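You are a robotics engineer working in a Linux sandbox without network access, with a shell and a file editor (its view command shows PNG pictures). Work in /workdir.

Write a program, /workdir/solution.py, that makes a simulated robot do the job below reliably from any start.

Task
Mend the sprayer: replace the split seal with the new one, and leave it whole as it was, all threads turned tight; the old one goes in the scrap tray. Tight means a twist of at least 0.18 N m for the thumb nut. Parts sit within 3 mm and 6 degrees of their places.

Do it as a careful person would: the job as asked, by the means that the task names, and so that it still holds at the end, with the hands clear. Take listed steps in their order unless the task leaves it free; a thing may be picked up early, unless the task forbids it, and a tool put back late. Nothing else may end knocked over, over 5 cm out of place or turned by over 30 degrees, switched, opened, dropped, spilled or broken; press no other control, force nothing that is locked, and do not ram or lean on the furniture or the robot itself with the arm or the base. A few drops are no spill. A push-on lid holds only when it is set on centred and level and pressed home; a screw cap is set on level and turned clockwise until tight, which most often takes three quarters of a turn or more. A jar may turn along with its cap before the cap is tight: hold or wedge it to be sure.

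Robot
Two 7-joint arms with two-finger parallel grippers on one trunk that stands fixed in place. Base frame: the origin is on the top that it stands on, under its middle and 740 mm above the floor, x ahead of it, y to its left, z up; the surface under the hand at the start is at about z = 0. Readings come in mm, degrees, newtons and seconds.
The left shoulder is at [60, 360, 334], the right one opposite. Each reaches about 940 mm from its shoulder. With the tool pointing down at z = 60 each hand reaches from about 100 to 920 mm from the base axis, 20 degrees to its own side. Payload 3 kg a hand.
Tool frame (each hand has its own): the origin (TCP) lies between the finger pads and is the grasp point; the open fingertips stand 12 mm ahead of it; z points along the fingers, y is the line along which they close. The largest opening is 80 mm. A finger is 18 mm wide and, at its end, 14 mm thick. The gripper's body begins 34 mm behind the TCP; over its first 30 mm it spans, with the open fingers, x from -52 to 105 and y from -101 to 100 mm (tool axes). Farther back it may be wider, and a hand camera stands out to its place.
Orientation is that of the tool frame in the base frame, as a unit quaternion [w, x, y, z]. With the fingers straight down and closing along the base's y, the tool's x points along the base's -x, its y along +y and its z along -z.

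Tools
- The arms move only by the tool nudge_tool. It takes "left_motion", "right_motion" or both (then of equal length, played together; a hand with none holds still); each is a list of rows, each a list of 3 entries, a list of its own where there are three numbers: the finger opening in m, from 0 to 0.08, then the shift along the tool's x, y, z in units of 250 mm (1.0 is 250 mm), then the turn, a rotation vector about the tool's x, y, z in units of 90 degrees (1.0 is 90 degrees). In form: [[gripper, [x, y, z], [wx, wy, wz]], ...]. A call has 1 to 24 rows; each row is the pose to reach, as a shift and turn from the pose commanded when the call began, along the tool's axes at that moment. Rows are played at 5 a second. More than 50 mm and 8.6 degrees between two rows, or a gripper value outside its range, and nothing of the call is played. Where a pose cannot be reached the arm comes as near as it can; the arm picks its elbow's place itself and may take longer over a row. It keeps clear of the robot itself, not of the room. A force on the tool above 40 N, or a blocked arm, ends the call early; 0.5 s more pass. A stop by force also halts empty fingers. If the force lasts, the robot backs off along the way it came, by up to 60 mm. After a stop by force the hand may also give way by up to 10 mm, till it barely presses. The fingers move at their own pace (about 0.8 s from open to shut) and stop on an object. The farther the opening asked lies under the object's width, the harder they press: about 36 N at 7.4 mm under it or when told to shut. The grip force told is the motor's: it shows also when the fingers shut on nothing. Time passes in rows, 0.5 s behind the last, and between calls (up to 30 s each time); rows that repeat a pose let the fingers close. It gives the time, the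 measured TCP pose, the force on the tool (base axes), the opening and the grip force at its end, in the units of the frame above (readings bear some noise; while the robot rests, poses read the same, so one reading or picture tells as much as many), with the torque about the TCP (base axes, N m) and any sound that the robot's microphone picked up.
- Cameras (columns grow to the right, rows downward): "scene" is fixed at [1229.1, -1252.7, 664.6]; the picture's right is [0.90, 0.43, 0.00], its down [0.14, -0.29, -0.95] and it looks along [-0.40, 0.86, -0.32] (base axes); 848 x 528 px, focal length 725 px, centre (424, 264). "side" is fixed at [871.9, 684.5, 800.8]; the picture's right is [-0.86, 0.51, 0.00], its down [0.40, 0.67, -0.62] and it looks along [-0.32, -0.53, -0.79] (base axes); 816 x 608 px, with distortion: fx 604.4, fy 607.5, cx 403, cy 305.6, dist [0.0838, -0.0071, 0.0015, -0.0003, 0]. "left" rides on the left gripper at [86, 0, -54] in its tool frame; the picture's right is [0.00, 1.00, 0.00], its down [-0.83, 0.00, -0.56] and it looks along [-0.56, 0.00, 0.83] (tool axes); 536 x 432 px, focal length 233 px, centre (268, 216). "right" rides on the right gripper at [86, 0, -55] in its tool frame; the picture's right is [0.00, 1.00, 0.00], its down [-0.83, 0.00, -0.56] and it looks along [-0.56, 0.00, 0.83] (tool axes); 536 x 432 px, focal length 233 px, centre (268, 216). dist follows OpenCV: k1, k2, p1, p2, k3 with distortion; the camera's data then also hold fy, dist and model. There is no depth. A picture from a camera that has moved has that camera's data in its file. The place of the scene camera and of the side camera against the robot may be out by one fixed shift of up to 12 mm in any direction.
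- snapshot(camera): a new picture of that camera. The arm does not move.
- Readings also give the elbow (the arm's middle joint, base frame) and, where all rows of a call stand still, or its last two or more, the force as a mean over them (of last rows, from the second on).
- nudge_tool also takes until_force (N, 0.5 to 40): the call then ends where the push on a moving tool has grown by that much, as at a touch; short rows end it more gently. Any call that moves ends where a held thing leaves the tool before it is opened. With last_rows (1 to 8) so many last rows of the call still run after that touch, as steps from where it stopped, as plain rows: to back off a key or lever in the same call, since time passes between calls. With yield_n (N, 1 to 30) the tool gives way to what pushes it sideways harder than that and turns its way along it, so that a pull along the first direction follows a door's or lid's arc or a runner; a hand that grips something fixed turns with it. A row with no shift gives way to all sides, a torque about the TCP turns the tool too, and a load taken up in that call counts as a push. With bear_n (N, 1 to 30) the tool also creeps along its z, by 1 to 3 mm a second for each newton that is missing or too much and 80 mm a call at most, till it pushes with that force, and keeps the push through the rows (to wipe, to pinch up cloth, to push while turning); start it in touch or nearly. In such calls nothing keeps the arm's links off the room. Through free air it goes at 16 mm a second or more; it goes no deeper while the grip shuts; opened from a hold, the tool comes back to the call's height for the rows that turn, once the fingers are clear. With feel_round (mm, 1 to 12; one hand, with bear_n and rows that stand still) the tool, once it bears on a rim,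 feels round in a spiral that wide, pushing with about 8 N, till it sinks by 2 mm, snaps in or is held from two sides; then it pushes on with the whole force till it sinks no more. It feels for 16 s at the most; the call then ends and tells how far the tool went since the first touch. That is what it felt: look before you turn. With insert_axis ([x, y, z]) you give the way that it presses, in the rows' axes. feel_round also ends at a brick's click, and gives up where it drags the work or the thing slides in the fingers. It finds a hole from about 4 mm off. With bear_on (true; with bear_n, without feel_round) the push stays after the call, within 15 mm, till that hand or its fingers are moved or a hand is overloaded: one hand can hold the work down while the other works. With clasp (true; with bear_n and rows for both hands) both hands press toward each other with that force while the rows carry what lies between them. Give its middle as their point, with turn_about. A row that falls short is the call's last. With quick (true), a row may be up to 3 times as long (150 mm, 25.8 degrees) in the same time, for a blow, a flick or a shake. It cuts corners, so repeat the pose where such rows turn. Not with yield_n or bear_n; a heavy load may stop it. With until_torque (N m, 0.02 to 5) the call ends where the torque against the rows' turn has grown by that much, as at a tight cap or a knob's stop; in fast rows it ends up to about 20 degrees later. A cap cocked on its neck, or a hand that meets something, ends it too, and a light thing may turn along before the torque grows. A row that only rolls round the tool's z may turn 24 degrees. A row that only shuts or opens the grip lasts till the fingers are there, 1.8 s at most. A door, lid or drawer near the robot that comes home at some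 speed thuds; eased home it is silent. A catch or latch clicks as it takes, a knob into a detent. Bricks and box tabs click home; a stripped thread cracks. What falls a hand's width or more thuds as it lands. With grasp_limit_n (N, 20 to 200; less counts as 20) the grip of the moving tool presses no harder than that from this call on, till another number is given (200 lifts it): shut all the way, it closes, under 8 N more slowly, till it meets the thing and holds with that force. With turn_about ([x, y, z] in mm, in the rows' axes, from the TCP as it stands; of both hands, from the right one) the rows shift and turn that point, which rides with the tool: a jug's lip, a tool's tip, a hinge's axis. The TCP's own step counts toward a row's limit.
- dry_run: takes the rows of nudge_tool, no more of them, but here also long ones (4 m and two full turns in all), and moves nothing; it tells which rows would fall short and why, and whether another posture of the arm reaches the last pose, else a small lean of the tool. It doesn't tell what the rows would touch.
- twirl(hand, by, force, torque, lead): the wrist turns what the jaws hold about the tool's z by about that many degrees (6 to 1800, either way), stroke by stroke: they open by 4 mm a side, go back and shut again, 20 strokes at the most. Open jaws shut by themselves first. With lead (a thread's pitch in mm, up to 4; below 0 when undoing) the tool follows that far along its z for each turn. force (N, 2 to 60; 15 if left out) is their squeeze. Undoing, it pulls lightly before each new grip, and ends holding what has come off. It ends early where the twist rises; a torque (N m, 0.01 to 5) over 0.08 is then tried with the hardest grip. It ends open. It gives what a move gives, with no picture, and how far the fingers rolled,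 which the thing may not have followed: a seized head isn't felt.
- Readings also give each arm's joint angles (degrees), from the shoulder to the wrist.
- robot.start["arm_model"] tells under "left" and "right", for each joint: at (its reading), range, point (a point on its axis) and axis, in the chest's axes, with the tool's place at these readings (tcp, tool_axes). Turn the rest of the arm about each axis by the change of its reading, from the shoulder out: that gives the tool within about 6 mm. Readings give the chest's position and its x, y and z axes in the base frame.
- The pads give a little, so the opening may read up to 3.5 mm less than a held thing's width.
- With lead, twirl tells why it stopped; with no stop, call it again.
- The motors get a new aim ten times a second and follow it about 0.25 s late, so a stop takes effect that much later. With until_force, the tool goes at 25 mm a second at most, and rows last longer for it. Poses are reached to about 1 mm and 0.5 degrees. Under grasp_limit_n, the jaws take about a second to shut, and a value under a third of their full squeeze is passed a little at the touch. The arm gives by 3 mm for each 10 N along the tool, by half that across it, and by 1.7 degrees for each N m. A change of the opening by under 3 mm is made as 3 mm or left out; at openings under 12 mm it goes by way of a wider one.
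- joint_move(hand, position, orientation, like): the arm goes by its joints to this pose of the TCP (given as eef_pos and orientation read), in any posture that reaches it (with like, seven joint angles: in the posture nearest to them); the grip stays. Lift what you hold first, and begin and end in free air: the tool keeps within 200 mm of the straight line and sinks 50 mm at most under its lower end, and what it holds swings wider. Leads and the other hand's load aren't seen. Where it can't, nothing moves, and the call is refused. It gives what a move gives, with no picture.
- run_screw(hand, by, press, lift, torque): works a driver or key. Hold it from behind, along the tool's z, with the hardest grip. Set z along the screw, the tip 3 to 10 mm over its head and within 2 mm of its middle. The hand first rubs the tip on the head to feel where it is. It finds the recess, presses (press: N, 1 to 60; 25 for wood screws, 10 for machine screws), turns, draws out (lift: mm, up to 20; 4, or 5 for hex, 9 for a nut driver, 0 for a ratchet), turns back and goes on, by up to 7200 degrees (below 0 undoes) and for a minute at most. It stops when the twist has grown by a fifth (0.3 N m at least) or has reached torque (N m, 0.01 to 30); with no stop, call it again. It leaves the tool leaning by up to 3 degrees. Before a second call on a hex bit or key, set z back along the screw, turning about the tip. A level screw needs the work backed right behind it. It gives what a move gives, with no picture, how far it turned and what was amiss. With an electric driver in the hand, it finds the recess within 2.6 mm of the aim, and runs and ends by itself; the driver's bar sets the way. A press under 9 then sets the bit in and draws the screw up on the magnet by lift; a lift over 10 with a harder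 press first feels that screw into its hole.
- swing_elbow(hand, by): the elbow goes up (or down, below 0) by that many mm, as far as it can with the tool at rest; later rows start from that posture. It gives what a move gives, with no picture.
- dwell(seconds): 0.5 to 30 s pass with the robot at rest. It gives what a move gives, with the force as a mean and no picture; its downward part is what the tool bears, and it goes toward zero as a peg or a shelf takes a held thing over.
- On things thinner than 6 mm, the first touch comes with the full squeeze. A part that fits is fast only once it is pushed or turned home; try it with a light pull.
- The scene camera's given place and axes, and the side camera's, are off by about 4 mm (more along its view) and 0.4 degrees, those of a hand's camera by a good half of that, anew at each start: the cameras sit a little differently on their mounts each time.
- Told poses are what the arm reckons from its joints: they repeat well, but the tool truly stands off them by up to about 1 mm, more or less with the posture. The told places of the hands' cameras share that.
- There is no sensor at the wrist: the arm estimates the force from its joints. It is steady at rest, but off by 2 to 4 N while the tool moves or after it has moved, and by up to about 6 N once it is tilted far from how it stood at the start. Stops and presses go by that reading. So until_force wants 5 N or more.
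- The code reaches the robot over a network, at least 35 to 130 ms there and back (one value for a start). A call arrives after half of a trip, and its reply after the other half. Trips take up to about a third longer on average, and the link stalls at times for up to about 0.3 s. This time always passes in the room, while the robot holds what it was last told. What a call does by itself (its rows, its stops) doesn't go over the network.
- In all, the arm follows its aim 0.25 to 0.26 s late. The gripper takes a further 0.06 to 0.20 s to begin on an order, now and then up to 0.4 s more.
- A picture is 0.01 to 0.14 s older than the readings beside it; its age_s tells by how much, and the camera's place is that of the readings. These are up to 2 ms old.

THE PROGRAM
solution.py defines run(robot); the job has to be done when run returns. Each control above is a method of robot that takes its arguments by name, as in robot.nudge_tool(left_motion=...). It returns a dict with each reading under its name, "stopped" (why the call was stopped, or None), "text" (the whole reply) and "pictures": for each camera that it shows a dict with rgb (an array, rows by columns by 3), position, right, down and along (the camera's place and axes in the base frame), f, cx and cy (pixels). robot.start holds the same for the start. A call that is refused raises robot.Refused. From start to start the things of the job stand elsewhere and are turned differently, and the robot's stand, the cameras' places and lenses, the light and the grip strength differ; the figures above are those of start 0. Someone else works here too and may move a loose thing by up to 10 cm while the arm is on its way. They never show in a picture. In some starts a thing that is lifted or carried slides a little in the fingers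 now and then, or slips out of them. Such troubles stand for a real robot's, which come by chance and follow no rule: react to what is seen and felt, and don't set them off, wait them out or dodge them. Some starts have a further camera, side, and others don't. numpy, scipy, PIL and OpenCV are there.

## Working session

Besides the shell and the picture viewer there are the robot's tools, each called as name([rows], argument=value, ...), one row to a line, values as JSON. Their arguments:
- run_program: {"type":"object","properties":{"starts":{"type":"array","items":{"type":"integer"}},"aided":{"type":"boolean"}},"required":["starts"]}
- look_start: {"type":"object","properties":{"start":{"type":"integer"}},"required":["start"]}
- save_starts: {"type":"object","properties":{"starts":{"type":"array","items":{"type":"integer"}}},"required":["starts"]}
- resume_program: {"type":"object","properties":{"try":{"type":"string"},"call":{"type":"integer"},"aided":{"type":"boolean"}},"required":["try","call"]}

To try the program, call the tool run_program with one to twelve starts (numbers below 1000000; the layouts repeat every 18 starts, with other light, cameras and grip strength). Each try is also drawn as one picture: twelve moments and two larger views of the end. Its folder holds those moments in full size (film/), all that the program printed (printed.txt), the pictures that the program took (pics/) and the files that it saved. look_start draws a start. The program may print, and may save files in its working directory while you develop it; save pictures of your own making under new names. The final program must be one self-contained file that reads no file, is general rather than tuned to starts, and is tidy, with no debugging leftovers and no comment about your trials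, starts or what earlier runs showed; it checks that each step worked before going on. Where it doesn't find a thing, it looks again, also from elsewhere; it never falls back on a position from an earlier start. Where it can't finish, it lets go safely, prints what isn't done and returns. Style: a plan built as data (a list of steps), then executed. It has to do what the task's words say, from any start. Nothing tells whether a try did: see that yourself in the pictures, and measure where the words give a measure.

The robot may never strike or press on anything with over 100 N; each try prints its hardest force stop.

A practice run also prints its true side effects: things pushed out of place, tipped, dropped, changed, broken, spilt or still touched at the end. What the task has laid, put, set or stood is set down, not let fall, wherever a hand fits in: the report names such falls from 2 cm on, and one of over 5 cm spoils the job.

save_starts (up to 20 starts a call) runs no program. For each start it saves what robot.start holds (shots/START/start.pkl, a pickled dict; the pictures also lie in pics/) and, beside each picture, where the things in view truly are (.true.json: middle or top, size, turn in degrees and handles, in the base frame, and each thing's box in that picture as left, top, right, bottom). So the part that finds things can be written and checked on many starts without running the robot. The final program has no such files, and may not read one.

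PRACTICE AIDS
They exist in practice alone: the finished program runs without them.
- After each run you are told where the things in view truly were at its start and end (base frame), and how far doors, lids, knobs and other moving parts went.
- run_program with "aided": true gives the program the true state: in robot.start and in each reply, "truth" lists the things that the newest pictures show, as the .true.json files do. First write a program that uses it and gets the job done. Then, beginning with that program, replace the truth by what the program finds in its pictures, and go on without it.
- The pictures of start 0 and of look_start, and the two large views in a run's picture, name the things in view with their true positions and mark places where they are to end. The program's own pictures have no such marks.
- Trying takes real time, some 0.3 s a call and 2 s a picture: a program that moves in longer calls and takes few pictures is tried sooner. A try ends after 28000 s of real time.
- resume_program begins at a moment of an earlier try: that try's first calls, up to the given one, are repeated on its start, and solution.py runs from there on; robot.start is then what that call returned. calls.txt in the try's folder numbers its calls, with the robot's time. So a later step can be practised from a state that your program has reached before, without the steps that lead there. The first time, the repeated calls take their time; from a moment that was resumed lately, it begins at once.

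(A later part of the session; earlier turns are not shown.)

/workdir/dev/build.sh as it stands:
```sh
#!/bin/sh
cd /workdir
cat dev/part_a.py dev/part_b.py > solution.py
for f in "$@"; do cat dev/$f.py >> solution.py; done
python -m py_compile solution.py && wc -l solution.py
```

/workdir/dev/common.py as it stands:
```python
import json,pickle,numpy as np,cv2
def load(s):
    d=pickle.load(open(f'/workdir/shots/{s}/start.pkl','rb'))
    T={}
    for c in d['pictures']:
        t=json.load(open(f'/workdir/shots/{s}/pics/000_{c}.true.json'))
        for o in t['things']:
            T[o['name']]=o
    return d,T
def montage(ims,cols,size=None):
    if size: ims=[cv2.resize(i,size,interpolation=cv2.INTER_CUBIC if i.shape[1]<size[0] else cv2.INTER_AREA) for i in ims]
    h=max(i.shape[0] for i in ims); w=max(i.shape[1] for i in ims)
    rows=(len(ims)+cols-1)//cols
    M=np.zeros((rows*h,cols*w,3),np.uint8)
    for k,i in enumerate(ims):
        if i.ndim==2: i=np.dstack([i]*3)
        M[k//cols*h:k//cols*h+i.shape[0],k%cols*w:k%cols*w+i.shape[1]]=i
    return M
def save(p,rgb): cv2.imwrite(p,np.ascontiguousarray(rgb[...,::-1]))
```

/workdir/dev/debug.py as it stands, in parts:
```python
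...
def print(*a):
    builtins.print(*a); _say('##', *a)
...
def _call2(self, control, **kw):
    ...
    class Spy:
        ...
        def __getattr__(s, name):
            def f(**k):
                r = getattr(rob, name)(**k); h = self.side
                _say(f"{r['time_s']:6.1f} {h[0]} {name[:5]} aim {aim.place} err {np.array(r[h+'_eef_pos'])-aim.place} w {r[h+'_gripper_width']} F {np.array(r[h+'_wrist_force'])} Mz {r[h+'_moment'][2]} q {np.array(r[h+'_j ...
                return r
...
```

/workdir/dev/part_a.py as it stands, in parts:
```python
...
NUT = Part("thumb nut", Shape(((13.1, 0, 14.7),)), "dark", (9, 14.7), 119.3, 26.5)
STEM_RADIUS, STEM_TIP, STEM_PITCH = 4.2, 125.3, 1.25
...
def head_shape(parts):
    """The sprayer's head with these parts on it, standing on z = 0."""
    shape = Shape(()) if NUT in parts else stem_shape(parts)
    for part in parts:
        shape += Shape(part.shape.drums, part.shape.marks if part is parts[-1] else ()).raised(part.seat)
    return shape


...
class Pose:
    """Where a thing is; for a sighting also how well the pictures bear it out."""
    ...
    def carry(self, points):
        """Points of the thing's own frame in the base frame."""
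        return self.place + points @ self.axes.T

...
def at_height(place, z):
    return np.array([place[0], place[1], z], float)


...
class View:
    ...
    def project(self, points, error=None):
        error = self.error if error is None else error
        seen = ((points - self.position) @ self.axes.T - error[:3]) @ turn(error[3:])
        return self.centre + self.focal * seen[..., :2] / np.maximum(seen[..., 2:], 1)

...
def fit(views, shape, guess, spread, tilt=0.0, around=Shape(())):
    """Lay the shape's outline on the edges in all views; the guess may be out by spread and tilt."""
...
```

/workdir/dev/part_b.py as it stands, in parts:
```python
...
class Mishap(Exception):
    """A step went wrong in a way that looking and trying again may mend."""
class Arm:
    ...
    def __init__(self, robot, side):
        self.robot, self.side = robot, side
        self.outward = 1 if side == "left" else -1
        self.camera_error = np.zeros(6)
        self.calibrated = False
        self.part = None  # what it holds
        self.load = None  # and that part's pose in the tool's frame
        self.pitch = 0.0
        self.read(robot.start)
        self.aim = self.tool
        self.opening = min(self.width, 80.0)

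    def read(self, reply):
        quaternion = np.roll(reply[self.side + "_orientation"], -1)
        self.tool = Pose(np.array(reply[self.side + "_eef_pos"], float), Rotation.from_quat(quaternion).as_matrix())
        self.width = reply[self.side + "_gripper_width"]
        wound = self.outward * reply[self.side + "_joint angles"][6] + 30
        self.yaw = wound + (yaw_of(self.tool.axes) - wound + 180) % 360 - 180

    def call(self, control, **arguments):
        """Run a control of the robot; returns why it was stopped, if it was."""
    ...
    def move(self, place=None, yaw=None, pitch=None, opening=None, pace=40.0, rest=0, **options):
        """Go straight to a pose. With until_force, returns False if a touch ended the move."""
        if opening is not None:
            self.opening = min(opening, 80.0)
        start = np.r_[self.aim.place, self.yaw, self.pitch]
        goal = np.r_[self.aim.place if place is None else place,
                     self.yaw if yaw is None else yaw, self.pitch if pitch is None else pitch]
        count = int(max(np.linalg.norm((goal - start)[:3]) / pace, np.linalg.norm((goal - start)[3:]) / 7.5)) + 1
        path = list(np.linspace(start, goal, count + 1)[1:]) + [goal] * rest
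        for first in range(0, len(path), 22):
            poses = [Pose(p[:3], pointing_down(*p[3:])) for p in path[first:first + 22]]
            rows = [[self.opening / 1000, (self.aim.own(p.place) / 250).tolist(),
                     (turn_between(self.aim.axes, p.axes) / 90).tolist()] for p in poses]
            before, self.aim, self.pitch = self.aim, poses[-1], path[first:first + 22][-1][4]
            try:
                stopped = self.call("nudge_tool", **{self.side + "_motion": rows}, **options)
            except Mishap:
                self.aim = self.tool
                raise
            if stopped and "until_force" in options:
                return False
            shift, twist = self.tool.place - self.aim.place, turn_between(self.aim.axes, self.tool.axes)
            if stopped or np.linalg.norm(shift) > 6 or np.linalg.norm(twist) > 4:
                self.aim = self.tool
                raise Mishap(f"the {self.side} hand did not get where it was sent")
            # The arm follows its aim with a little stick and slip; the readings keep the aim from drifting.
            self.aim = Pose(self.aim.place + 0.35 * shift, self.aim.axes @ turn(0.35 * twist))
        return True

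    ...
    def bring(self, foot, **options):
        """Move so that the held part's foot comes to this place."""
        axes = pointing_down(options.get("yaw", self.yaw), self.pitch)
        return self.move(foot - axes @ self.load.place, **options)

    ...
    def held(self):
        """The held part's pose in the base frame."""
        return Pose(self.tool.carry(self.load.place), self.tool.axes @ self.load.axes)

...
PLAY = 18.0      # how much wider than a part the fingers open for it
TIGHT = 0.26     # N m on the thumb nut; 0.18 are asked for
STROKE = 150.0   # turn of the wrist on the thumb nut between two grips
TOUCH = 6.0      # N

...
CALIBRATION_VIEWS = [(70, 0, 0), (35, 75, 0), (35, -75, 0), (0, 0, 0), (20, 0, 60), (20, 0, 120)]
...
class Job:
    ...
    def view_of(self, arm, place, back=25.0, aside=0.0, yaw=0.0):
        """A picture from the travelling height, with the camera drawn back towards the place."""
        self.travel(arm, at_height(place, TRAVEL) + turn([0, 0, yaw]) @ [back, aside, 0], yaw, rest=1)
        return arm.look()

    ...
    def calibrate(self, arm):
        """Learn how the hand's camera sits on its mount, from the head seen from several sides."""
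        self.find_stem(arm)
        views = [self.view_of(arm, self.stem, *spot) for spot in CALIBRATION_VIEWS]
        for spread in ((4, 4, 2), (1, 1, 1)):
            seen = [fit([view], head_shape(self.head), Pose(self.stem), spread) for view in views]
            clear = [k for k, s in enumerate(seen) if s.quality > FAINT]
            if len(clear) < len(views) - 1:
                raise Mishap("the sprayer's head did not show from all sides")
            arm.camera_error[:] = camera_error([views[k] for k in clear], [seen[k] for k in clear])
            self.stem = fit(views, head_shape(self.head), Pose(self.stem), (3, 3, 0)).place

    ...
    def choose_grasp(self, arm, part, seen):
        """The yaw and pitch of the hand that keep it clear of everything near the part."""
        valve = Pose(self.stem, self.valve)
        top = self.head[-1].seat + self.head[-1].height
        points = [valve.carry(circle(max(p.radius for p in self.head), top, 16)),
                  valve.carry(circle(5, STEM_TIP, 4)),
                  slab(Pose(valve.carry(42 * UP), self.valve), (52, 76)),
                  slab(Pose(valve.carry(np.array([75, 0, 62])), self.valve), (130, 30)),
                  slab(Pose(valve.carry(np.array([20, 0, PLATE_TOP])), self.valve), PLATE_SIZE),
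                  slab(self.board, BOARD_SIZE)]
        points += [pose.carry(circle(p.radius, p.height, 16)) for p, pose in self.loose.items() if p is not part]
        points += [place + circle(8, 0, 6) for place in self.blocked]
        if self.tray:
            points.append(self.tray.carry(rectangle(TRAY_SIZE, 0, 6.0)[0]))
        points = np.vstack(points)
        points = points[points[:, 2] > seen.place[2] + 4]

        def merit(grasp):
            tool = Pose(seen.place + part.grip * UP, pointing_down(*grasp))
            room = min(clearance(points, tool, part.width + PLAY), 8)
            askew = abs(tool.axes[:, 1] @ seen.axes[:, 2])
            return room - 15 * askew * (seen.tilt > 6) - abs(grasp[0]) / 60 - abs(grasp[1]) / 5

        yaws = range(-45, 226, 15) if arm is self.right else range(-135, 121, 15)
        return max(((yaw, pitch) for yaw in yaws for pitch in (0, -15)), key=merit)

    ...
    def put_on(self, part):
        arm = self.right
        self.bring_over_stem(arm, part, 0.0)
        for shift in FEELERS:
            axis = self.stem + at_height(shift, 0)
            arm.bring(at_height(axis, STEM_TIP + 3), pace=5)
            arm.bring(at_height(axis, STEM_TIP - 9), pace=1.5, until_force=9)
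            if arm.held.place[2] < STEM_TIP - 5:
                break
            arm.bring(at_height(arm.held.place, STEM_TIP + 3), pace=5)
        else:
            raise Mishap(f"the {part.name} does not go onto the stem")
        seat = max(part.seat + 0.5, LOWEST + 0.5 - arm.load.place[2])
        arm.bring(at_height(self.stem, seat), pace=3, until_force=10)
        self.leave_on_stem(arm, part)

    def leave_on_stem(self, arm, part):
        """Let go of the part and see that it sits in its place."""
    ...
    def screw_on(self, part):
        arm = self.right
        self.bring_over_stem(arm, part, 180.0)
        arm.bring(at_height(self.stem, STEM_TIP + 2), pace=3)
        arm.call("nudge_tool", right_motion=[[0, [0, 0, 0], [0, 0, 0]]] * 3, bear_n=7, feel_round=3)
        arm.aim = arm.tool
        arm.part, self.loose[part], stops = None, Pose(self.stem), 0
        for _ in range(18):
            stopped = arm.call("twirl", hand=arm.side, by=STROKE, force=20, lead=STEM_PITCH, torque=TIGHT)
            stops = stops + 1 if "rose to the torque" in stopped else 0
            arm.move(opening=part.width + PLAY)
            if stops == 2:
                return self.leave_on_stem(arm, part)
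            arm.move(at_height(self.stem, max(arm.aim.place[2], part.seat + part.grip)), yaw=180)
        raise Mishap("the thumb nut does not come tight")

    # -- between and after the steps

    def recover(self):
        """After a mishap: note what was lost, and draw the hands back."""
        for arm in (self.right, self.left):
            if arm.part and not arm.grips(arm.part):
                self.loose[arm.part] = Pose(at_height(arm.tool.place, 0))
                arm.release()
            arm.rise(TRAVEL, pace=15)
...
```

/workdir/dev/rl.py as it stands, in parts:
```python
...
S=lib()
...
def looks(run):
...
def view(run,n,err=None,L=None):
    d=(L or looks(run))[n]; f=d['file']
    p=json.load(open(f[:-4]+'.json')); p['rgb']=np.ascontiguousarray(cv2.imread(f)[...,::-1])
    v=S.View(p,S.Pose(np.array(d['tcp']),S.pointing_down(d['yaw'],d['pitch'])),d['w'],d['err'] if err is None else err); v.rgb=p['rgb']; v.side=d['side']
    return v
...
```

View /workdir/out/a.png

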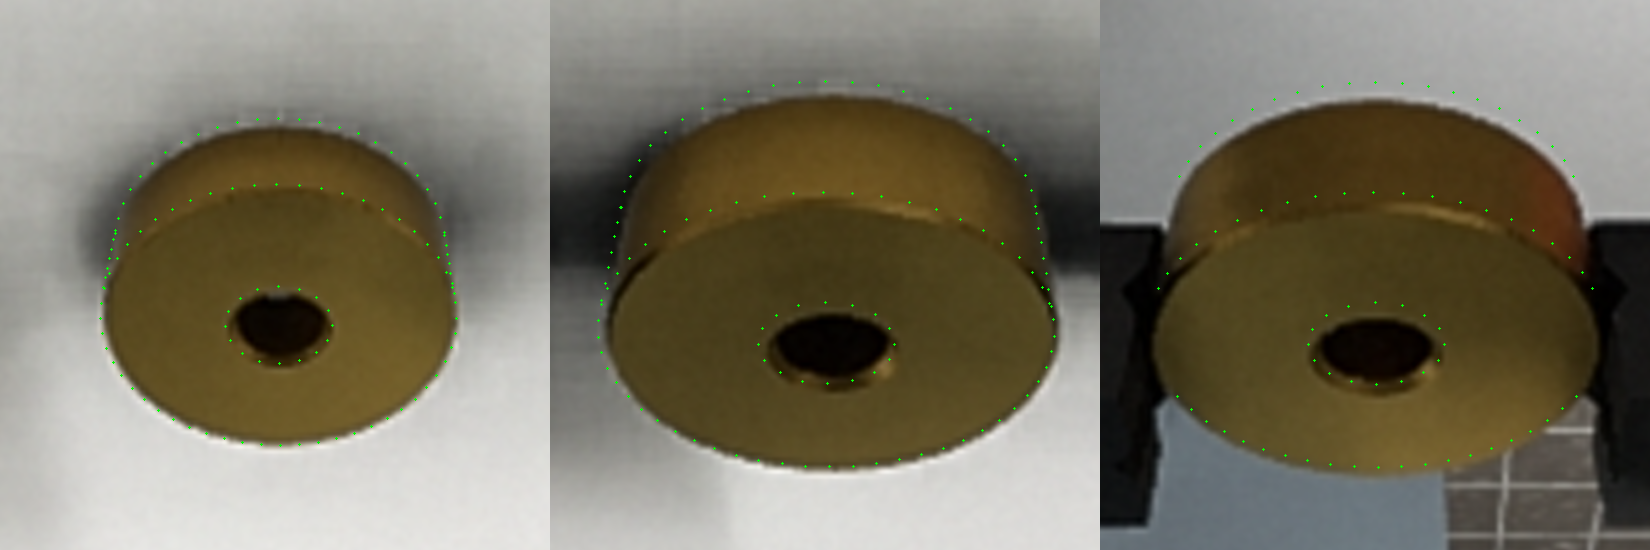

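```bash
cd /workdir && grep -n "look\|=====" runs/012_start1/log.txt | cut -c1-75 | sed -n 20,90p | awk '{$1="";print}' | paste - - | cut -c1-150; cat > dev/t7.py <<'EOF'
from rl import *
from scipy.optimize import least_squares
run='012_start1'
L=looks(run)
full=[S.SEAT,S.OLD_SEAL,S.DIFFUSER,S.BUMPER,S.FACE,S.NUT]
H=S.head_shape(full)
def calib(views,stem):
    err=views[0].error
    for spread in ((4,4,3),(1,1,3),(1,1,3)):
        seen=[S.fit([v],H,S.Pose(stem),spread) for v in views]
        c=np.array([0,0,108.])
        px=[v.project(s.carry(c)) for v,s in zip(views,seen)]
        def misses(x):
            return np.r_[np.ravel([v.project(c+S.at_height(x,0),x[2:])-p for v,p in zip(views,px)])/0.3,x[2:5]/2.5,x[5:]/0.25]
        r=least_squares(misses,np.r_[stem[:2],np.zeros(6)])
        err[:]=r.x[2:]; stem=S.at_height(r.x,0)
    print(stem,err,'res',r.fun[:-6]*.3, [round(s.place[2],1) for s in seen])
    return err
e=np.zeros(6); vs=[view(run,n,e,L) for n in range(3,9)]
calib(vs,np.array([527.,-14,0]))
e2=np.zeros(6); vs=[view(run,n,e2,L) for n in range(13,19)]
calib(vs,np.array([527.,-14,0]))
for name,part,ns,p in (('dif',S.DIFFUSER,(47,48,49),(602,-291.5,8)),('seal',S.NEW_SEAL,(41,42,43),(431,-336,16))):
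    for err in (L[47]['err'],e):
        v=[view(run,n,err,L) for n in ns]
        print(name,[ (S.fit([k],part.shape,S.Pose(np.array(p,float)),(3,3,0)).place[:2]) for k in v],[ round(S.fit([k],part.shape,S.Pose(np.array(p,float)),(3,3,5)).place[2],1) for k in v])
EOF
cd dev; python t7.py
```

```text
 look 16 left tcp [527.5, -14.4, 165.2] yaw 0.00 pitch 0.0 w 80.1 e	 look 17 left tcp [537.0, 2.4, 165.4] yaw 60.00 pitch 0.0 w 80.1 er
 look 18 left tcp [516.8, 2.4, 165.3] yaw 120.00 pitch 0.0 w 80.1 e	 unscrew the thumb nut
 look 19 right tcp [552.3, -12.6, 164.3] yaw -0.11 pitch 0.0 w 80.1	 look 20 right tcp [528.0, -12.6, 133.4] yaw -0.11 pitch 0.0 w 44.1
 look 21 right tcp [512.5, -292.0, 62.2] yaw 0.23 pitch 0.0 w 25.8	 look 22 right tcp [510.9, -291.1, 164.9] yaw 0.34 pitch 0.0 w 44.
 take off the spray face	 look 23 right tcp [553.8, -12.5, 163.8] yaw -0.34 pitch 0.0 w 44.
 look 24 right tcp [528.2, -12.9, 121.3] yaw 0.00 pitch 0.0 w 36.9	 look 25 right tcp [513.6, -386.3, 68.7] yaw 0.00 pitch 0.0 w 18.3
 look 26 right tcp [512.5, -387.0, 165.7] yaw 0.00 pitch 0.0 w 37.	 take off the bumper
 look 27 right tcp [553.9, -12.7, 163.5] yaw 0.00 pitch 0.0 w 37.2	 look 28 right tcp [528.8, -12.4, 108.8] yaw 0.00 pitch 0.0 w 76.2
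 look 29 right tcp [602.7, -387.0, 61.5] yaw 0.11 pitch 0.0 w 57.6	 look 30 right tcp [602.7, -386.7, 165.1] yaw 0.00 pitch 0.0 w 76.
 take off the diffuser	 look 31 right tcp [553.3, -13.1, 165.6] yaw 0.00 pitch 0.0 w 76.5
 look 32 right tcp [528.4, -13.1, 98.4] yaw 0.11 pitch 0.0 w 54.3	 look 33 right tcp [603.0, -291.7, 62.1] yaw 0.23 pitch 0.0 w 35.1
 look 34 right tcp [601.2, -290.9, 164.7] yaw 0.23 pitch 0.0 w 54.	 put the split seal in the scrap tray
 look 35 left tcp [553.5, -12.3, 166.0] yaw -0.00 pitch 0.0 w 80.1	 look 36 left tcp [528.0, -13.7, 92.6] yaw -0.00 pitch 0.0 w 63.0
 look 37 left tcp [594.8, 262.2, 164.3] yaw -0.00 pitch 0.0 w 42.6	 look 38 left tcp [587.5, 260.7, 61.3] yaw 0.00 pitch 0.0 w 42.6 e
 look 39 left tcp [586.9, 263.0, 164.4] yaw 0.00 pitch 0.0 w 62.4	 look 40 left tcp [597.5, 261.1, 164.7] yaw -0.00 pitch 0.0 w 62.4
 put on the new seal	 look 41 right tcp [455.1, -336.6, 164.5] yaw 0.11 pitch 0.0 w 54.
 look 42 right tcp [430.9, -335.7, 58.6] yaw 0.23 pitch 0.0 w 63.3	 look 43 right tcp [430.5, -336.2, 30.0] yaw 0.11 pitch 0.0 w 63.3
 look 44 right tcp [553.1, -14.5, 164.3] yaw 0.23 pitch 0.0 w 42.9	 look 45 right tcp [528.1, -13.4, 165.5] yaw 0.11 pitch 0.0 w 63.0
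 look 46 right tcp [589.5, -13.0, 164.2] yaw 0.11 pitch 0.0 w 63.0	 put on the diffuser
 look 47 right tcp [627.1, -291.8, 164.9] yaw 0.11 pitch 0.0 w 63.	 look 48 right tcp [601.4, -290.9, 53.3] yaw 0.11 pitch 0.0 w 54.0
 look 49 right tcp [601.7, -291.2, 22.2] yaw 0.00 pitch 0.0 w 54.0	 look 50 right tcp [553.8, -13.9, 164.6] yaw 0.00 pitch 0.0 w 35.1
 look 51 right tcp [527.3, -12.5, 164.8] yaw 0.11 pitch 0.0 w 54.3	 look 52 right tcp [587.7, -12.8, 165.2] yaw 0.11 pitch 0.0 w 54.3
 put on the bumper	 look 53 right tcp [626.8, -386.9, 164.2] yaw 0.11 pitch 0.0 w 54.
 look 54 right tcp [602.2, -386.2, 51.8] yaw 0.11 pitch 0.0 w 76.2	 look 55 right tcp [602.6, -386.8, 21.6] yaw 0.11 pitch 0.0 w 76.2
 look 56 right tcp [554.6, -13.0, 163.9] yaw -0.11 pitch 0.0 w 53.	 look 57 right tcp [527.7, -12.3, 165.0] yaw -0.11 pitch 0.0 w 76.
 look 58 right tcp [588.5, -12.7, 165.3] yaw -0.12 pitch 0.0 w 76.	 put on the spray face
 look 59 right tcp [536.6, -387.8, 164.9] yaw -0.12 pitch 0.0 w 76	 look 60 right tcp [511.1, -387.2, 58.7] yaw -0.23 pitch 0.0 w 37.
 look 61 right tcp [511.9, -388.1, 28.2] yaw -0.23 pitch 0.0 w 37.	 look 62 right tcp [553.7, -12.9, 164.2] yaw 0.11 pitch 0.0 w 18.3
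 look 63 right tcp [527.4, -12.1, 164.6] yaw 0.11 pitch 0.0 w 37.2	 look 64 right tcp [588.2, -13.2, 165.3] yaw 0.00 pitch 0.0 w 37.2
 screw the thumb nut tight	 look 65 right tcp [535.1, -291.4, 164.3] yaw 0.11 pitch 0.0 w 37.
 look 66 right tcp [510.4, -291.4, 54.2] yaw 0.11 pitch 0.0 w 44.1	 look 67 right tcp [511.9, -291.2, 22.0] yaw 0.11 pitch 0.0 w 44.1
 look 68 right tcp [503.6, -12.4, 164.8] yaw 179.77 pitch 0.0 w 25	 look 69 right tcp [527.5, -12.9, 165.2] yaw 143.38 pitch 0.0 w 44
 look 70 right tcp [479.3, 22.7, 165.1] yaw 143.38 pitch 0.0 w 44.	 take the hands away
[528.41 -12.87   0.  ] [ 1.65  0.27  3.58 -0.1  -0.04  0.11] res [-0.04 -0.17  0.05 -0.   -0.13  0.1   0.05  0.11  0.13  0.1  -0.03 -0.09] [np.float64(-1.1), np.float64(-0.4), np.float64(-1.1), np.float64(-1.1), np.float64(-1.2), np.float64(-0.9)]
[527.67 -13.42   0.  ] [ 1.38  1.02  0.82  0.11 -0.06 -0.06] res [-0.02  0.21 -0.16 -0.04  0.04 -0.04  0.05 -0.29  0.1   0.24  0.02 -0.15] [np.float64(-0.5), np.float64(-1.1), np.float64(-0.7), np.float64(-0.8), np.float64(-1.0), np.float64(-0.6)]
dif [array([ 601.67, -291.49]), array([ 602.76, -291.54]), array([ 603.46, -291.1 ])] [np.float64(6.5), np.float64(6.6), np.float64(7.2)]
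dif [array([ 601.7 , -291.58]), array([ 602.87, -291.55]), array([ 603.4, -291.2])] [np.float64(6.3), np.float64(6.4), np.float64(7.0)]
seal [array([ 430.7 , -335.97]), array([ 431.14, -335.97]), array([ 431.09, -335.95])] [np.float64(13.4), np.float64(15.4), np.float64(15.9)]
seal [array([ 430.81, -336.02]), array([ 431.29, -336.01]), array([ 430.94, -335.91])] [np.float64(13.2), np.float64(15.1), np.float64(15.7)]
```

```bash
cd /workdir && tail -22 runs/012_start1/calls.txt | cut -c1-200; sed -n 173,199p runs/012_start1/log.txt | grep -v "spot_part" | cut -c1-150
```

```text
264 531.5 s nudge_tool
265 536.2 s nudge_tool
266 544.9 s twirl
267 546.2 s nudge_tool
268 551.0 s nudge_tool
269 559.7 s twirl
270 561.0 s nudge_tool
271 565.6 s nudge_tool
272 574.4 s twirl
273 575.7 s nudge_tool
274 580.5 s nudge_tool
275 604.5 s twirl
276 605.8 s nudge_tool
277 608.6 s nudge_tool
278 624.1 s twirl
279 625.4 s nudge_tool
280 626.2 s nudge_tool
281 627.2 s nudge_tool
282 627.2 s snapshot
283 628.5 s nudge_tool
284 628.6 s snapshot
285 633.4 s nudge_tool
===== take off the diffuser
 247.4 r nudge aim [553.6 -12.6 165. ] err [-0.3 -0.5  0.6] w 76.5 F [ 0.  -0.7 -0.1] Mz 0.26 q [13.9 22.1 43.5]  
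      look 31 right tcp [553.3, -13.1, 165.6] yaw 0.00 pitch 0.0 w 76.5 err [1.585, 0.229, 3.285, -0.121, 0.01, 0.104]
      fit find_stem n1 r4.2 [528.6 -12.6   0. ] -> [528.6 -12.6   0. ] tilt 0.0 q 0.76
      fit find_stem n1 r4.2 [528.6 -12.6   0. ] -> [528.5 -12.8   0. ] tilt 0.0 q 0.65
 248.9 r nudge aim [528.5 -12.8 165. ] err [-0.1 -0.2  0.6] w 54.3 F [-0.8  0.7 -2.1] Mz 0.1 q [14.  23.  44.2]  
 250.1 r nudge aim [528.5 -12.8 115. ] err [-0.4 -0.2 -0.2] w 54.3 F [ 0.   0.9 -0.7] Mz 0.18 q [14.  22.5 47.4]  
 251.9 r nudge aim [528.5 -12.8  98. ] err [-0.1 -0.3  0.4] w 54.3 F [0.6 0.5 0. ] Mz -0.05 q [14.7 21.5 48.1]  
      look 32 right tcp [528.4, -13.1, 98.4] yaw 0.11 pitch 0.0 w 54.3 err [1.585, 0.229, 3.285, -0.121, 0.01, 0.104]
      fit confirm n1 r18 [528.5 -12.8  84. ] -> [528.6 -12.5  84. ] tilt 0.0 q 0.69
      fit confirm n1 r18 [528.6 -12.5  84. ] -> [528.6 -12.5  84. ] tilt 0.0 q 0.69
 253.2 r nudge aim [528.5 -12.9  98.1] err [-0.3 -0.1  0.2] w 35.1 F [ 0.3  1.3 -0.3] Mz -0.09 q [15.1 21.2 48.7]  
 255.4 r nudge aim [528.2 -13.1 145.6] err [-0.4 -0.  -0.2] w 35.1 F [-0.4  1.2 -1.1] Mz -0.09 q [13.3 23.6 45.9]  
 256.2 r nudge aim [528.1 -13.1 165. ] err [-0.4 -0.2  0.5] w 35.1 F [-0.4 -0.8 -0.9] Mz -0.12 q [12.7 24.4 44.9]  
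 257.4 r nudge aim [433.5 -12.8 165. ] err [ 0.4 -0.2  0.3] w 35.1 F [ 0.6  1.1 -0.9] Mz 0.1 q [14.4 28.1 48.3]  
 259.8 r nudge aim [ 603.  -291.1   62.3] err [ 0.  -0.6 -0.2] w 35.1 F [-0.3  1.6 -1.8] Mz 0.15 q [-8.1 14.  17.1]  
      look 33 right tcp [603.0, -291.7, 62.1] yaw 0.23 pitch 0.0 w 35.1 err [1.585, 0.229, 3.285, -0.121, 0.01, 0.104]
      fit check_load n1 r18 [ 603.4 -291.7   47.8] -> [ 604.1 -291.6   47.8] tilt 0.4 q 0.87
      fit check_load n1 r18 [ 603.4 -291.7   47.8] -> [ 604.8 -291.6   47.1] tilt 0.4 q 0.87
      fit check_load n1 r18 [ 604.8 -291.6   47.1] -> [ 604.5 -291.7   47.3] tilt 0.7 q 0.88
 261.9 r nudge aim [ 602.3 -291.2   29.4] err [-0.4  0.4 -0.1] w 35.1 F [ 0.   0.4 -2.4] Mz 0.12 q [-6.4 11.9 18.5]  
 263.8 r nudge aim [ 602.3 -291.2   11.3] err [-0.2 -0.  11.1] w 35.1 F [-1.7  0.4 -1.2] Mz 0.02 q [-6.  11.5 18.7]   as was asked; the commanded pose
 265.2 r nudge aim [ 602.1 -291.2   22.4] err [ 0.   0.  -0.1] w 54.3 F [-1.7  0.  -1.5] Mz 0.02 q [-6.  11.4 18.7]  
 266.6 r nudge aim [ 602.1 -291.2  165. ] err [-0.9  0.3 -0.3] w 54.3 F [ 0.6  1.7 -2.4] Mz 0.03 q [-10.7  17.9  12. ]  
      look 34 right tcp [601.2, -290.9, 164.7] yaw 0.23 pitch 0.0 w 54.3 err [1.585, 0.229, 3.285, -0.121, 0.01, 0.104]
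===== put the split seal in the scrap tray
```

```bash
cd /workdir && cat > solution.py <<'EOF'
import numpy as np
from scipy.spatial.transform import Rotation
def run(robot):
    def yaw(r):
        a=Rotation.from_quat(np.roll(r['right_orientation'],-1)).as_matrix(); return np.degrees(np.arctan2(-a[0,1],a[1,1]))
    def nut(r):
        return [t['yaw'] for t in r.get('truth',[]) if 'nut' in t['name']][:1] if isinstance(r.get('truth'),list) else str(r.get('truth'))[:80]
    def roll(op,deg,n):
        out=[]
        for k in range(n):
            r=robot.nudge_tool(right_motion=[[op,[0,0,0],[0,0,deg/90]]]*4)
            out.append((round(yaw(r),1),r['right_moment'][2]))
        return out
    print('air cw',roll(0.0447,3,4))
    print('air ccw',roll(0.0447,-3,4))
    print('air cw',roll(0.0447,1,2))
    robot.nudge_tool(right_motion=[[0,[0,0,0],[0,0,0]]]*3,grasp_limit_n=200)
    print('nut cw',roll(0,2,14))
    print('nut ccw',roll(0,-2,22))
EOF
```

```text
(no output)
```

resume_program(try="012_start1", call=279)

```text
start 1: the program ran to its end; ended at 691 s after 47 calls; force stops 0; side effects: spray nut is still touched; picture: runs/013_start1/film.png
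truly, at the start (base frame, mm): spray valve middle [528.0, -46.0, 63.0], turned 90.0 degrees; new seal middle [430.0, -336.0, 21.0], turned 90.0 degrees; brass diffuser middle [528.0, -13.0, 89.0], turned 90.0 degrees; rubber bumper middle [528.0, -13.0, 101.0], turned 90.0 degrees; spray face middle [528.0, -13.0, 110.0], turned 90.0 degrees; thumb nut middle [528.0, -13.0, 126.0], turned 90.0 degrees; split seal middle [528.0, -13.0, 80.0], turned 90.0 degrees; spray scrap top [588.0, 260.0, 4.0], turned 90.0 degrees; scrap tray middle [588.0, 260.0, 14.0], turned 90.0 degrees; white parts board middle [530.0, -337.0, 8.0], turned 90.0 degrees; sprayer leaflet middle [223.0, 22.0, 133.0], turned 88.0 degrees
truly, at the end (base frame, mm): spray valve middle [527.0, -46.0, 63.0], turned 90.0 degrees; new seal middle [527.0, -12.0, 80.0], turned 90.0 degrees; brass diffuser middle [526.0, -13.0, 89.0], turned 91.0 degrees; rubber bumper middle [526.0, -12.0, 101.0], turned 91.0 degrees; spray face middle [526.0, -12.0, 110.0], turned 92.0 degrees; thumb nut middle [527.0, -12.0, 126.0], turned 73.0 degrees; split seal middle [588.0, 262.0, 9.0], turned 89.0 degrees; spray scrap top [588.0, 260.0, 4.0], turned 90.0 degrees; sprayer leaflet middle [223.0, 22.0, 133.0], turned 88.0 degrees; scrap tray middle [588.0, 260.0, 14.0], turned 90.0 degrees; white parts board middle [530.0, -337.0, 8.0], turned 89.0 degrees
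air cw [(np.float64(140.5), 0.13), (np.float64(137.7), 0.06), (np.float64(134.6), 0.12), (np.float64(131.4), 0.13)]
air ccw [(np.float64(134.5), 0.2), (np.float64(137.2), 0.17), (np.float64(140.3), 0.24), (np.float64(143.4), 0.14)]
air cw [(np.float64(142.4), 0.1), (np.float64(141.5), 0.08)]
nut cw [(np.float64(139.8), 0.32), (np.float64(137.9), 0.18), (np.float64(136.0), 0.26), (np.float64(133.9), 0.34), (np.float64(131.8), 0.39), (np.float64(129.8), 0.42), (np.float64(127.7), 0.6), (np.float64(125.7), 0.51), (np.float64(124.1), 0.45), (np.float64(121.8), 0.32), (np.float64(119.6), 0.2), (np.float64(117.7), 0.16), (np.float64(115.8), 0.3), (np.float64(113.7), 0.37)]
nut ccw [(np.float64(114.9), -0.02), (np.float64(117.2), 0.07), (np.float64(119.1), -0.03), (np.float64(121.1), -0.03), (np.float64(123.1), -0.03), (np.float64(125.3), 0.04), (np.float64(127.2), 0.02), (np.float64(129.2), -0.08), (np.float64(131.2), -0.01), (np.float64(133.2), 0.03), (np.float64(135.3), 0.0), (np.float64(137.4), -0.03), (np.float64(139.5), -0.07), (np.float64(141.5), -0.04), (np.float64(143.5), -0.05), (np.float64(145.2), -0.15), (np.float64(147.3), -0.05), (np.float64(149.3), 0.1), (np.float64(151.2), -0.05), (np.float64(153.3), 0.01), (np.float64(155.2), 0.02), (np.float64(157.4), 0.08)]
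```

```bash
cd /workdir && cat > solution.py <<'EOF'
import numpy as np
from scipy.spatial.transform import Rotation
def run(robot):
    def yaw(r):
        a=Rotation.from_quat(np.roll(r['right_orientation'],-1)).as_matrix(); return float(np.degrees(np.arctan2(-a[0,1],a[1,1])))
    def nut():
        r=robot.snapshot(camera='right'); t=r['truth']
        t=t['things'] if isinstance(t,dict) else t
        return [x['yaw'] for x in t if 'nut' in x['name']][:1]+[x['yaw'] for x in t if 'face' in x['name']][:1]
    def roll(op,deg,n):
        out=[]
        for k in range(n):
            r=robot.nudge_tool(right_motion=[[op,[0,0,0],[0,0,deg/90]]]*6)
            out.append(f"{yaw(r):.0f}:{r['right_moment'][2]}:{r['right_gripper_width']}:{nut()}"+(str(r.get('sound') or '')))
        return ' '.join(out)
    print(nut())
    robot.nudge_tool(right_motion=[[0,[0,0,0],[0,0,0]]]*3,grasp_limit_n=200)
    print('nut ccw',roll(0,-4,14))
    print('nut cw',roll(0,4,22))
EOF
```

```text
(no output)
```

resume_program(try="012_start1", call=279, aided=true)

```text
start 1: the program ran to its end; ended at 695 s after 74 calls; force stops 0; side effects: spray nut is still touched; picture: runs/014_start1/film.png
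truly, at the start (base frame, mm): spray valve middle [528.0, -46.0, 63.0], turned 90.0 degrees; new seal middle [430.0, -336.0, 21.0], turned 90.0 degrees; brass diffuser middle [528.0, -13.0, 89.0], turned 90.0 degrees; rubber bumper middle [528.0, -13.0, 101.0], turned 90.0 degrees; spray face middle [528.0, -13.0, 110.0], turned 90.0 degrees; thumb nut middle [528.0, -13.0, 126.0], turned 90.0 degrees; split seal middle [528.0, -13.0, 80.0], turned 90.0 degrees; spray scrap top [588.0, 260.0, 4.0], turned 90.0 degrees; scrap tray middle [588.0, 260.0, 14.0], turned 90.0 degrees; white parts board middle [530.0, -337.0, 8.0], turned 90.0 degrees; sprayer leaflet middle [223.0, 22.0, 133.0], turned 88.0 degrees
truly, at the end (base frame, mm): spray valve middle [527.0, -46.0, 63.0], turned 90.0 degrees; new seal middle [527.0, -12.0, 79.0], turned 89.0 degrees; brass diffuser middle [526.0, -13.0, 89.0], turned 88.0 degrees; rubber bumper middle [526.0, -12.0, 101.0], turned 87.0 degrees; spray face middle [526.0, -12.0, 110.0], turned 87.0 degrees; thumb nut middle [527.0, -12.0, 126.0], turned 34.0 degrees; split seal middle [588.0, 262.0, 9.0], turned 89.0 degrees; spray scrap top [588.0, 260.0, 4.0], turned 90.0 degrees; sprayer leaflet middle [223.0, 22.0, 133.0], turned 88.0 degrees; scrap tray middle [588.0, 260.0, 14.0], turned 90.0 degrees; white parts board middle [530.0, -337.0, 8.0], turned 89.0 degrees
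[41.0, 90.0]
nut ccw 147:0.25:25.5:[41.0, 90.0] 151:0.19:25.5:[45.0, 90.0] 155:0.15:25.5:[49.0, 90.0] 159:0.15:25.5:[53.0, 91.0] 163:0.09:25.5:[57.0, 91.0] 167:-0.11:25.5:[61.0, 91.0] 171:0.23:25.5:[65.0, 91.0] 175:0.05:25.5:[69.0, 92.0] 180:-0.11:25.5:[73.0, 92.0] -177:-0.01:25.5:[77.0, 92.0] -173:0.04:25.5:[81.0, 92.0] -169:0.14:25.5:[85.0, 92.0] -165:0.1:25.5:[89.0, 92.0] -161:0.03:25.5:[93.0, 92.0]
nut cw -164:0.04:25.5:[89.0, 92.0] -169:0.04:25.5:[85.0, 92.0] -172:0.05:25.5:[81.0, 92.0] -177:0.18:25.5:[77.0, 92.0] 180:0.29:25.5:[73.0, 92.0] 176:0.22:25.5:[69.0, 92.0] 171:0.28:25.5:[65.0, 91.0] 168:0.24:25.5:[61.0, 91.0] 163:0.24:25.5:[57.0, 91.0] 160:0.13:25.5:[53.0, 91.0] 155:0.15:25.5:[49.0, 90.0] 152:0.27:25.5:[45.0, 90.0] 148:0.32:25.5:[42.0, 90.0] 144:0.33:25.5:[39.0, 89.0] 140:0.29:25.5:[37.0, 89.0] 136:0.39:25.5:[37.0, 89.0] 131:0.39:25.8:[36.0, 88.0] 128:0.2:25.8:[35.0, 88.0] 124:0.32:25.8:[35.0, 88.0] 120:0.31:25.8:[35.0, 88.0] 116:0.63:25.5:[34.0, 87.0] 112:0.35:25.5:[34.0, 87.0]
```

```bash
cd /workdir && cat > solution.py <<'EOF'
import numpy as np
from scipy.spatial.transform import Rotation
def run(robot):
    def yaw(r):
        a=Rotation.from_quat(np.roll(r['right_orientation'],-1)).as_matrix(); return float(np.degrees(np.arctan2(-a[0,1],a[1,1])))%360
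    def nut():
        r=robot.snapshot(camera='right'); t=r['truth']
        t=t['things'] if isinstance(t,dict) else t
        return [x['yaw'] for x in t if 'nut' in x['name']][:1]+[x['yaw'] for x in t if 'face' in x['name']][:1]
    print(nut())
    for k,tq in enumerate((0.05,0.08,0.12,0.18,0.22,0.26,0.26,0.32,0.4,0.5,0.7,1.0,1.0)):
        r=robot.twirl(hand='right',by=120,force=20,lead=1.25 if k<1 else 0.01,torque=tq)
        print(tq,round(r['time_s']),r.get('fingers rolled'),nut(),r['stopped'],r.get('sound'))
        if k==4: print(r['text'][:200].replace('\n',' | '), [k for k in r])
        d=yaw(r)-180; n=int(abs(d)/20)+1
        robot.nudge_tool(right_motion=[[0.046,[0,0,0],[0,0,0]]]*2+[[0.046,[0,0,0],[0,0,d*(i+1)/n/90]] for i in range(n)])
EOF
```

```text
(no output)
```

resume_program(try="012_start1", call=274, aided=true)

```text
start 1: the program ran to its end; ended at 760 s after 40 calls; force stops 0; side effects: none; picture: runs/015_start1/film.png
truly, at the start (base frame, mm): spray valve middle [528.0, -46.0, 63.0], turned 90.0 degrees; new seal middle [430.0, -336.0, 21.0], turned 90.0 degrees; brass diffuser middle [528.0, -13.0, 89.0], turned 90.0 degrees; rubber bumper middle [528.0, -13.0, 101.0], turned 90.0 degrees; spray face middle [528.0, -13.0, 110.0], turned 90.0 degrees; thumb nut middle [528.0, -13.0, 126.0], turned 90.0 degrees; split seal middle [528.0, -13.0, 80.0], turned 90.0 degrees; spray scrap top [588.0, 260.0, 4.0], turned 90.0 degrees; scrap tray middle [588.0, 260.0, 14.0], turned 90.0 degrees; white parts board middle [530.0, -337.0, 8.0], turned 90.0 degrees; sprayer leaflet middle [223.0, 22.0, 133.0], turned 88.0 degrees
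truly, at the end (base frame, mm): spray valve middle [527.0, -46.0, 63.0], turned 90.0 degrees; new seal middle [527.0, -12.0, 79.0], turned 87.0 degrees; brass diffuser middle [526.0, -13.0, 89.0], turned 85.0 degrees; rubber bumper middle [526.0, -12.0, 101.0], turned 83.0 degrees; spray face middle [526.0, -12.0, 110.0], turned 82.0 degrees; thumb nut middle [527.0, -12.0, 126.0], turned 34.0 degrees; split seal middle [588.0, 262.0, 9.0], turned 89.0 degrees; spray scrap top [588.0, 260.0, 4.0], turned 90.0 degrees; sprayer leaflet middle [223.0, 22.0, 133.0], turned 88.0 degrees; scrap tray middle [588.0, 260.0, 14.0], turned 90.0 degrees; white parts board middle [530.0, -337.0, 8.0], turned 89.0 degrees
[179.0, 90.0]
0.05 598 89.0 [90.0, 90.0] the twist at the wrist rose to the torque asked for None
0.08 613 13.0 [77.0, 90.0] the twist at the wrist rose to the torque asked for None
0.12 628 12.0 [54.0, 90.0] the twist at the wrist rose to the torque asked for None
0.18 644 20.0 [53.0, 89.0] the twist at the wrist rose to the torque asked for None
0.22 660 21.0 [49.0, 89.0] the twist at the wrist rose to the torque asked for None
time_s: 659.9 | left_eef_pos: [469.9, 480.1, 329.4] | left_orientation: [0.001, 0.0, 1.0, 0.0] | left_wrist_force: [-0.3, 0.7, -0.1] | left_mean force: [-0.32, 0.66, -0.08] | left_moment: [-0.01, -0.11, -0.08] |  ['stopped', 'text', 'time_s', 'left_eef_pos', 'left_orientation', 'left_wrist_force', 'left_mean force', 'left_moment', 'left_gripper_width', 'left_gripper_force', 'left_joint angles', 'left_elbow', 'right_eef_pos', 'right_orientation', 'right_wrist_force', 'right_mean force', 'right_moment', 'right_gripper_width', 'right_gripper_force', 'right_joint angles', 'right_elbow', 'chest position', 'chest axes', 'fingers rolled', 'strokes',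 'truth', 'pictures']
0.26 673 120.0 [44.0, 87.0] None None
0.26 686 120.0 [41.0, 86.0] None None
0.32 699 120.0 [40.0, 85.0] None None
0.4 712 120.0 [38.0, 84.0] None None
0.5 724 120.0 [37.0, 84.0] None None
0.7 736 120.0 [36.0, 83.0] None None
1.0 747 120.0 [35.0, 83.0] None None
1.0 758 120.0 [34.0, 82.0] None None
```

```bash
cd /workdir && python - <<'EOF'
import re
p='dev/part_b.py'; s=open(p).read()
def rep(a,b,n=1):
    global s
    assert s.count(a)>=1,a
    s=s.replace(a,b) if n==0 else s.replace(a,b,n)
rep("        self.calibrated = False\n","")
rep('wound = self.outward * reply[self.side + "_joint angles"][6] + 30','wound = self.outward * (reply[self.side + "_joint angles"][6] - 30)')
rep("before, self.aim, self.pitch = self.aim, poses[-1], path[first:first + 22][-1][4]","self.aim, self.pitch = poses[-1], path[first:first + 22][-1][4]")
rep('views = [self.view_of(arm, self.stem, *spot) for spot in CALIBRATION_VIEWS]',
    'views = [self.view_of(arm, self.stem, back, aside, -arm.outward * yaw) for back, aside, yaw in CALIBRATION_VIEWS]')
rep("        yaws = range(-45, 226, 15) if arm is self.right else range(-135, 121, 15)\n","        yaws = -arm.outward * np.arange(-45, 226, 15)\n")
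rep("TIGHT = 0.26     # N m on the thumb nut; 0.18 are asked for\n","TIGHT, FIRM = 0.2, 0.3  # N m on the thumb nut: what it must bear, and the most that it is given\n")
a=s.index("        arm.part, self.loose[part], stops = None"); b=s.index("    # -- between and after")
s=s[:a]+'''        arm.part, self.loose[part] = None, Pose(self.stem)
        for _ in range(STROKES):
            if self.turn_nut(arm, STROKE, TIGHT):
                self.turn_nut(arm, 45, FIRM)
                if self.turn_nut(arm, 45, TIGHT):
                    return self.leave_on_stem(arm, part)
        raise Mishap("the thumb nut does not come tight")

    def turn_nut(self, arm, by, torque):
        """One stroke on the nut, then the wrist goes back; returns whether the torque was reached."""
        stopped = arm.call("twirl", hand=arm.side, by=by, force=20, lead=STEM_PITCH, torque=torque)
        arm.move(opening=NUT.width + PLAY)
        arm.move(at_height(self.stem, max(arm.aim.place[2], NUT.seat + NUT.grip)), yaw=180)
        return "rose to the torque" in stopped

'''+s[b:]
rep("STROKE = 150.0   # turn of the wrist on the thumb nut between two grips\n","STROKE, STROKES = 150.0, 16  # turn of the wrist on the thumb nut between two grips, and how many at most\n")
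rep('''        arm.bring(at_height(self.stem, seat), pace=3, until_force=10)
''','''        for force in (10, 12, 15):
            if arm.bring(at_height(arm.held.place, seat), pace=3, until_force=force) or arm.held.place[2] < seat + 2:
                break
''')
open(p,'w').write(s)
p='dev/debug.py'; s=open(p).read()
rep("w {r[h+'_gripper_width']} F","w {r[h+'_gripper_width']}/{r[h+'_gripper_force']} F")
rep("[-90:]}","[:70]}")
open(p,'w').write(s)
EOF
dev/build.sh debug
```

```text
1014 solution.py
```

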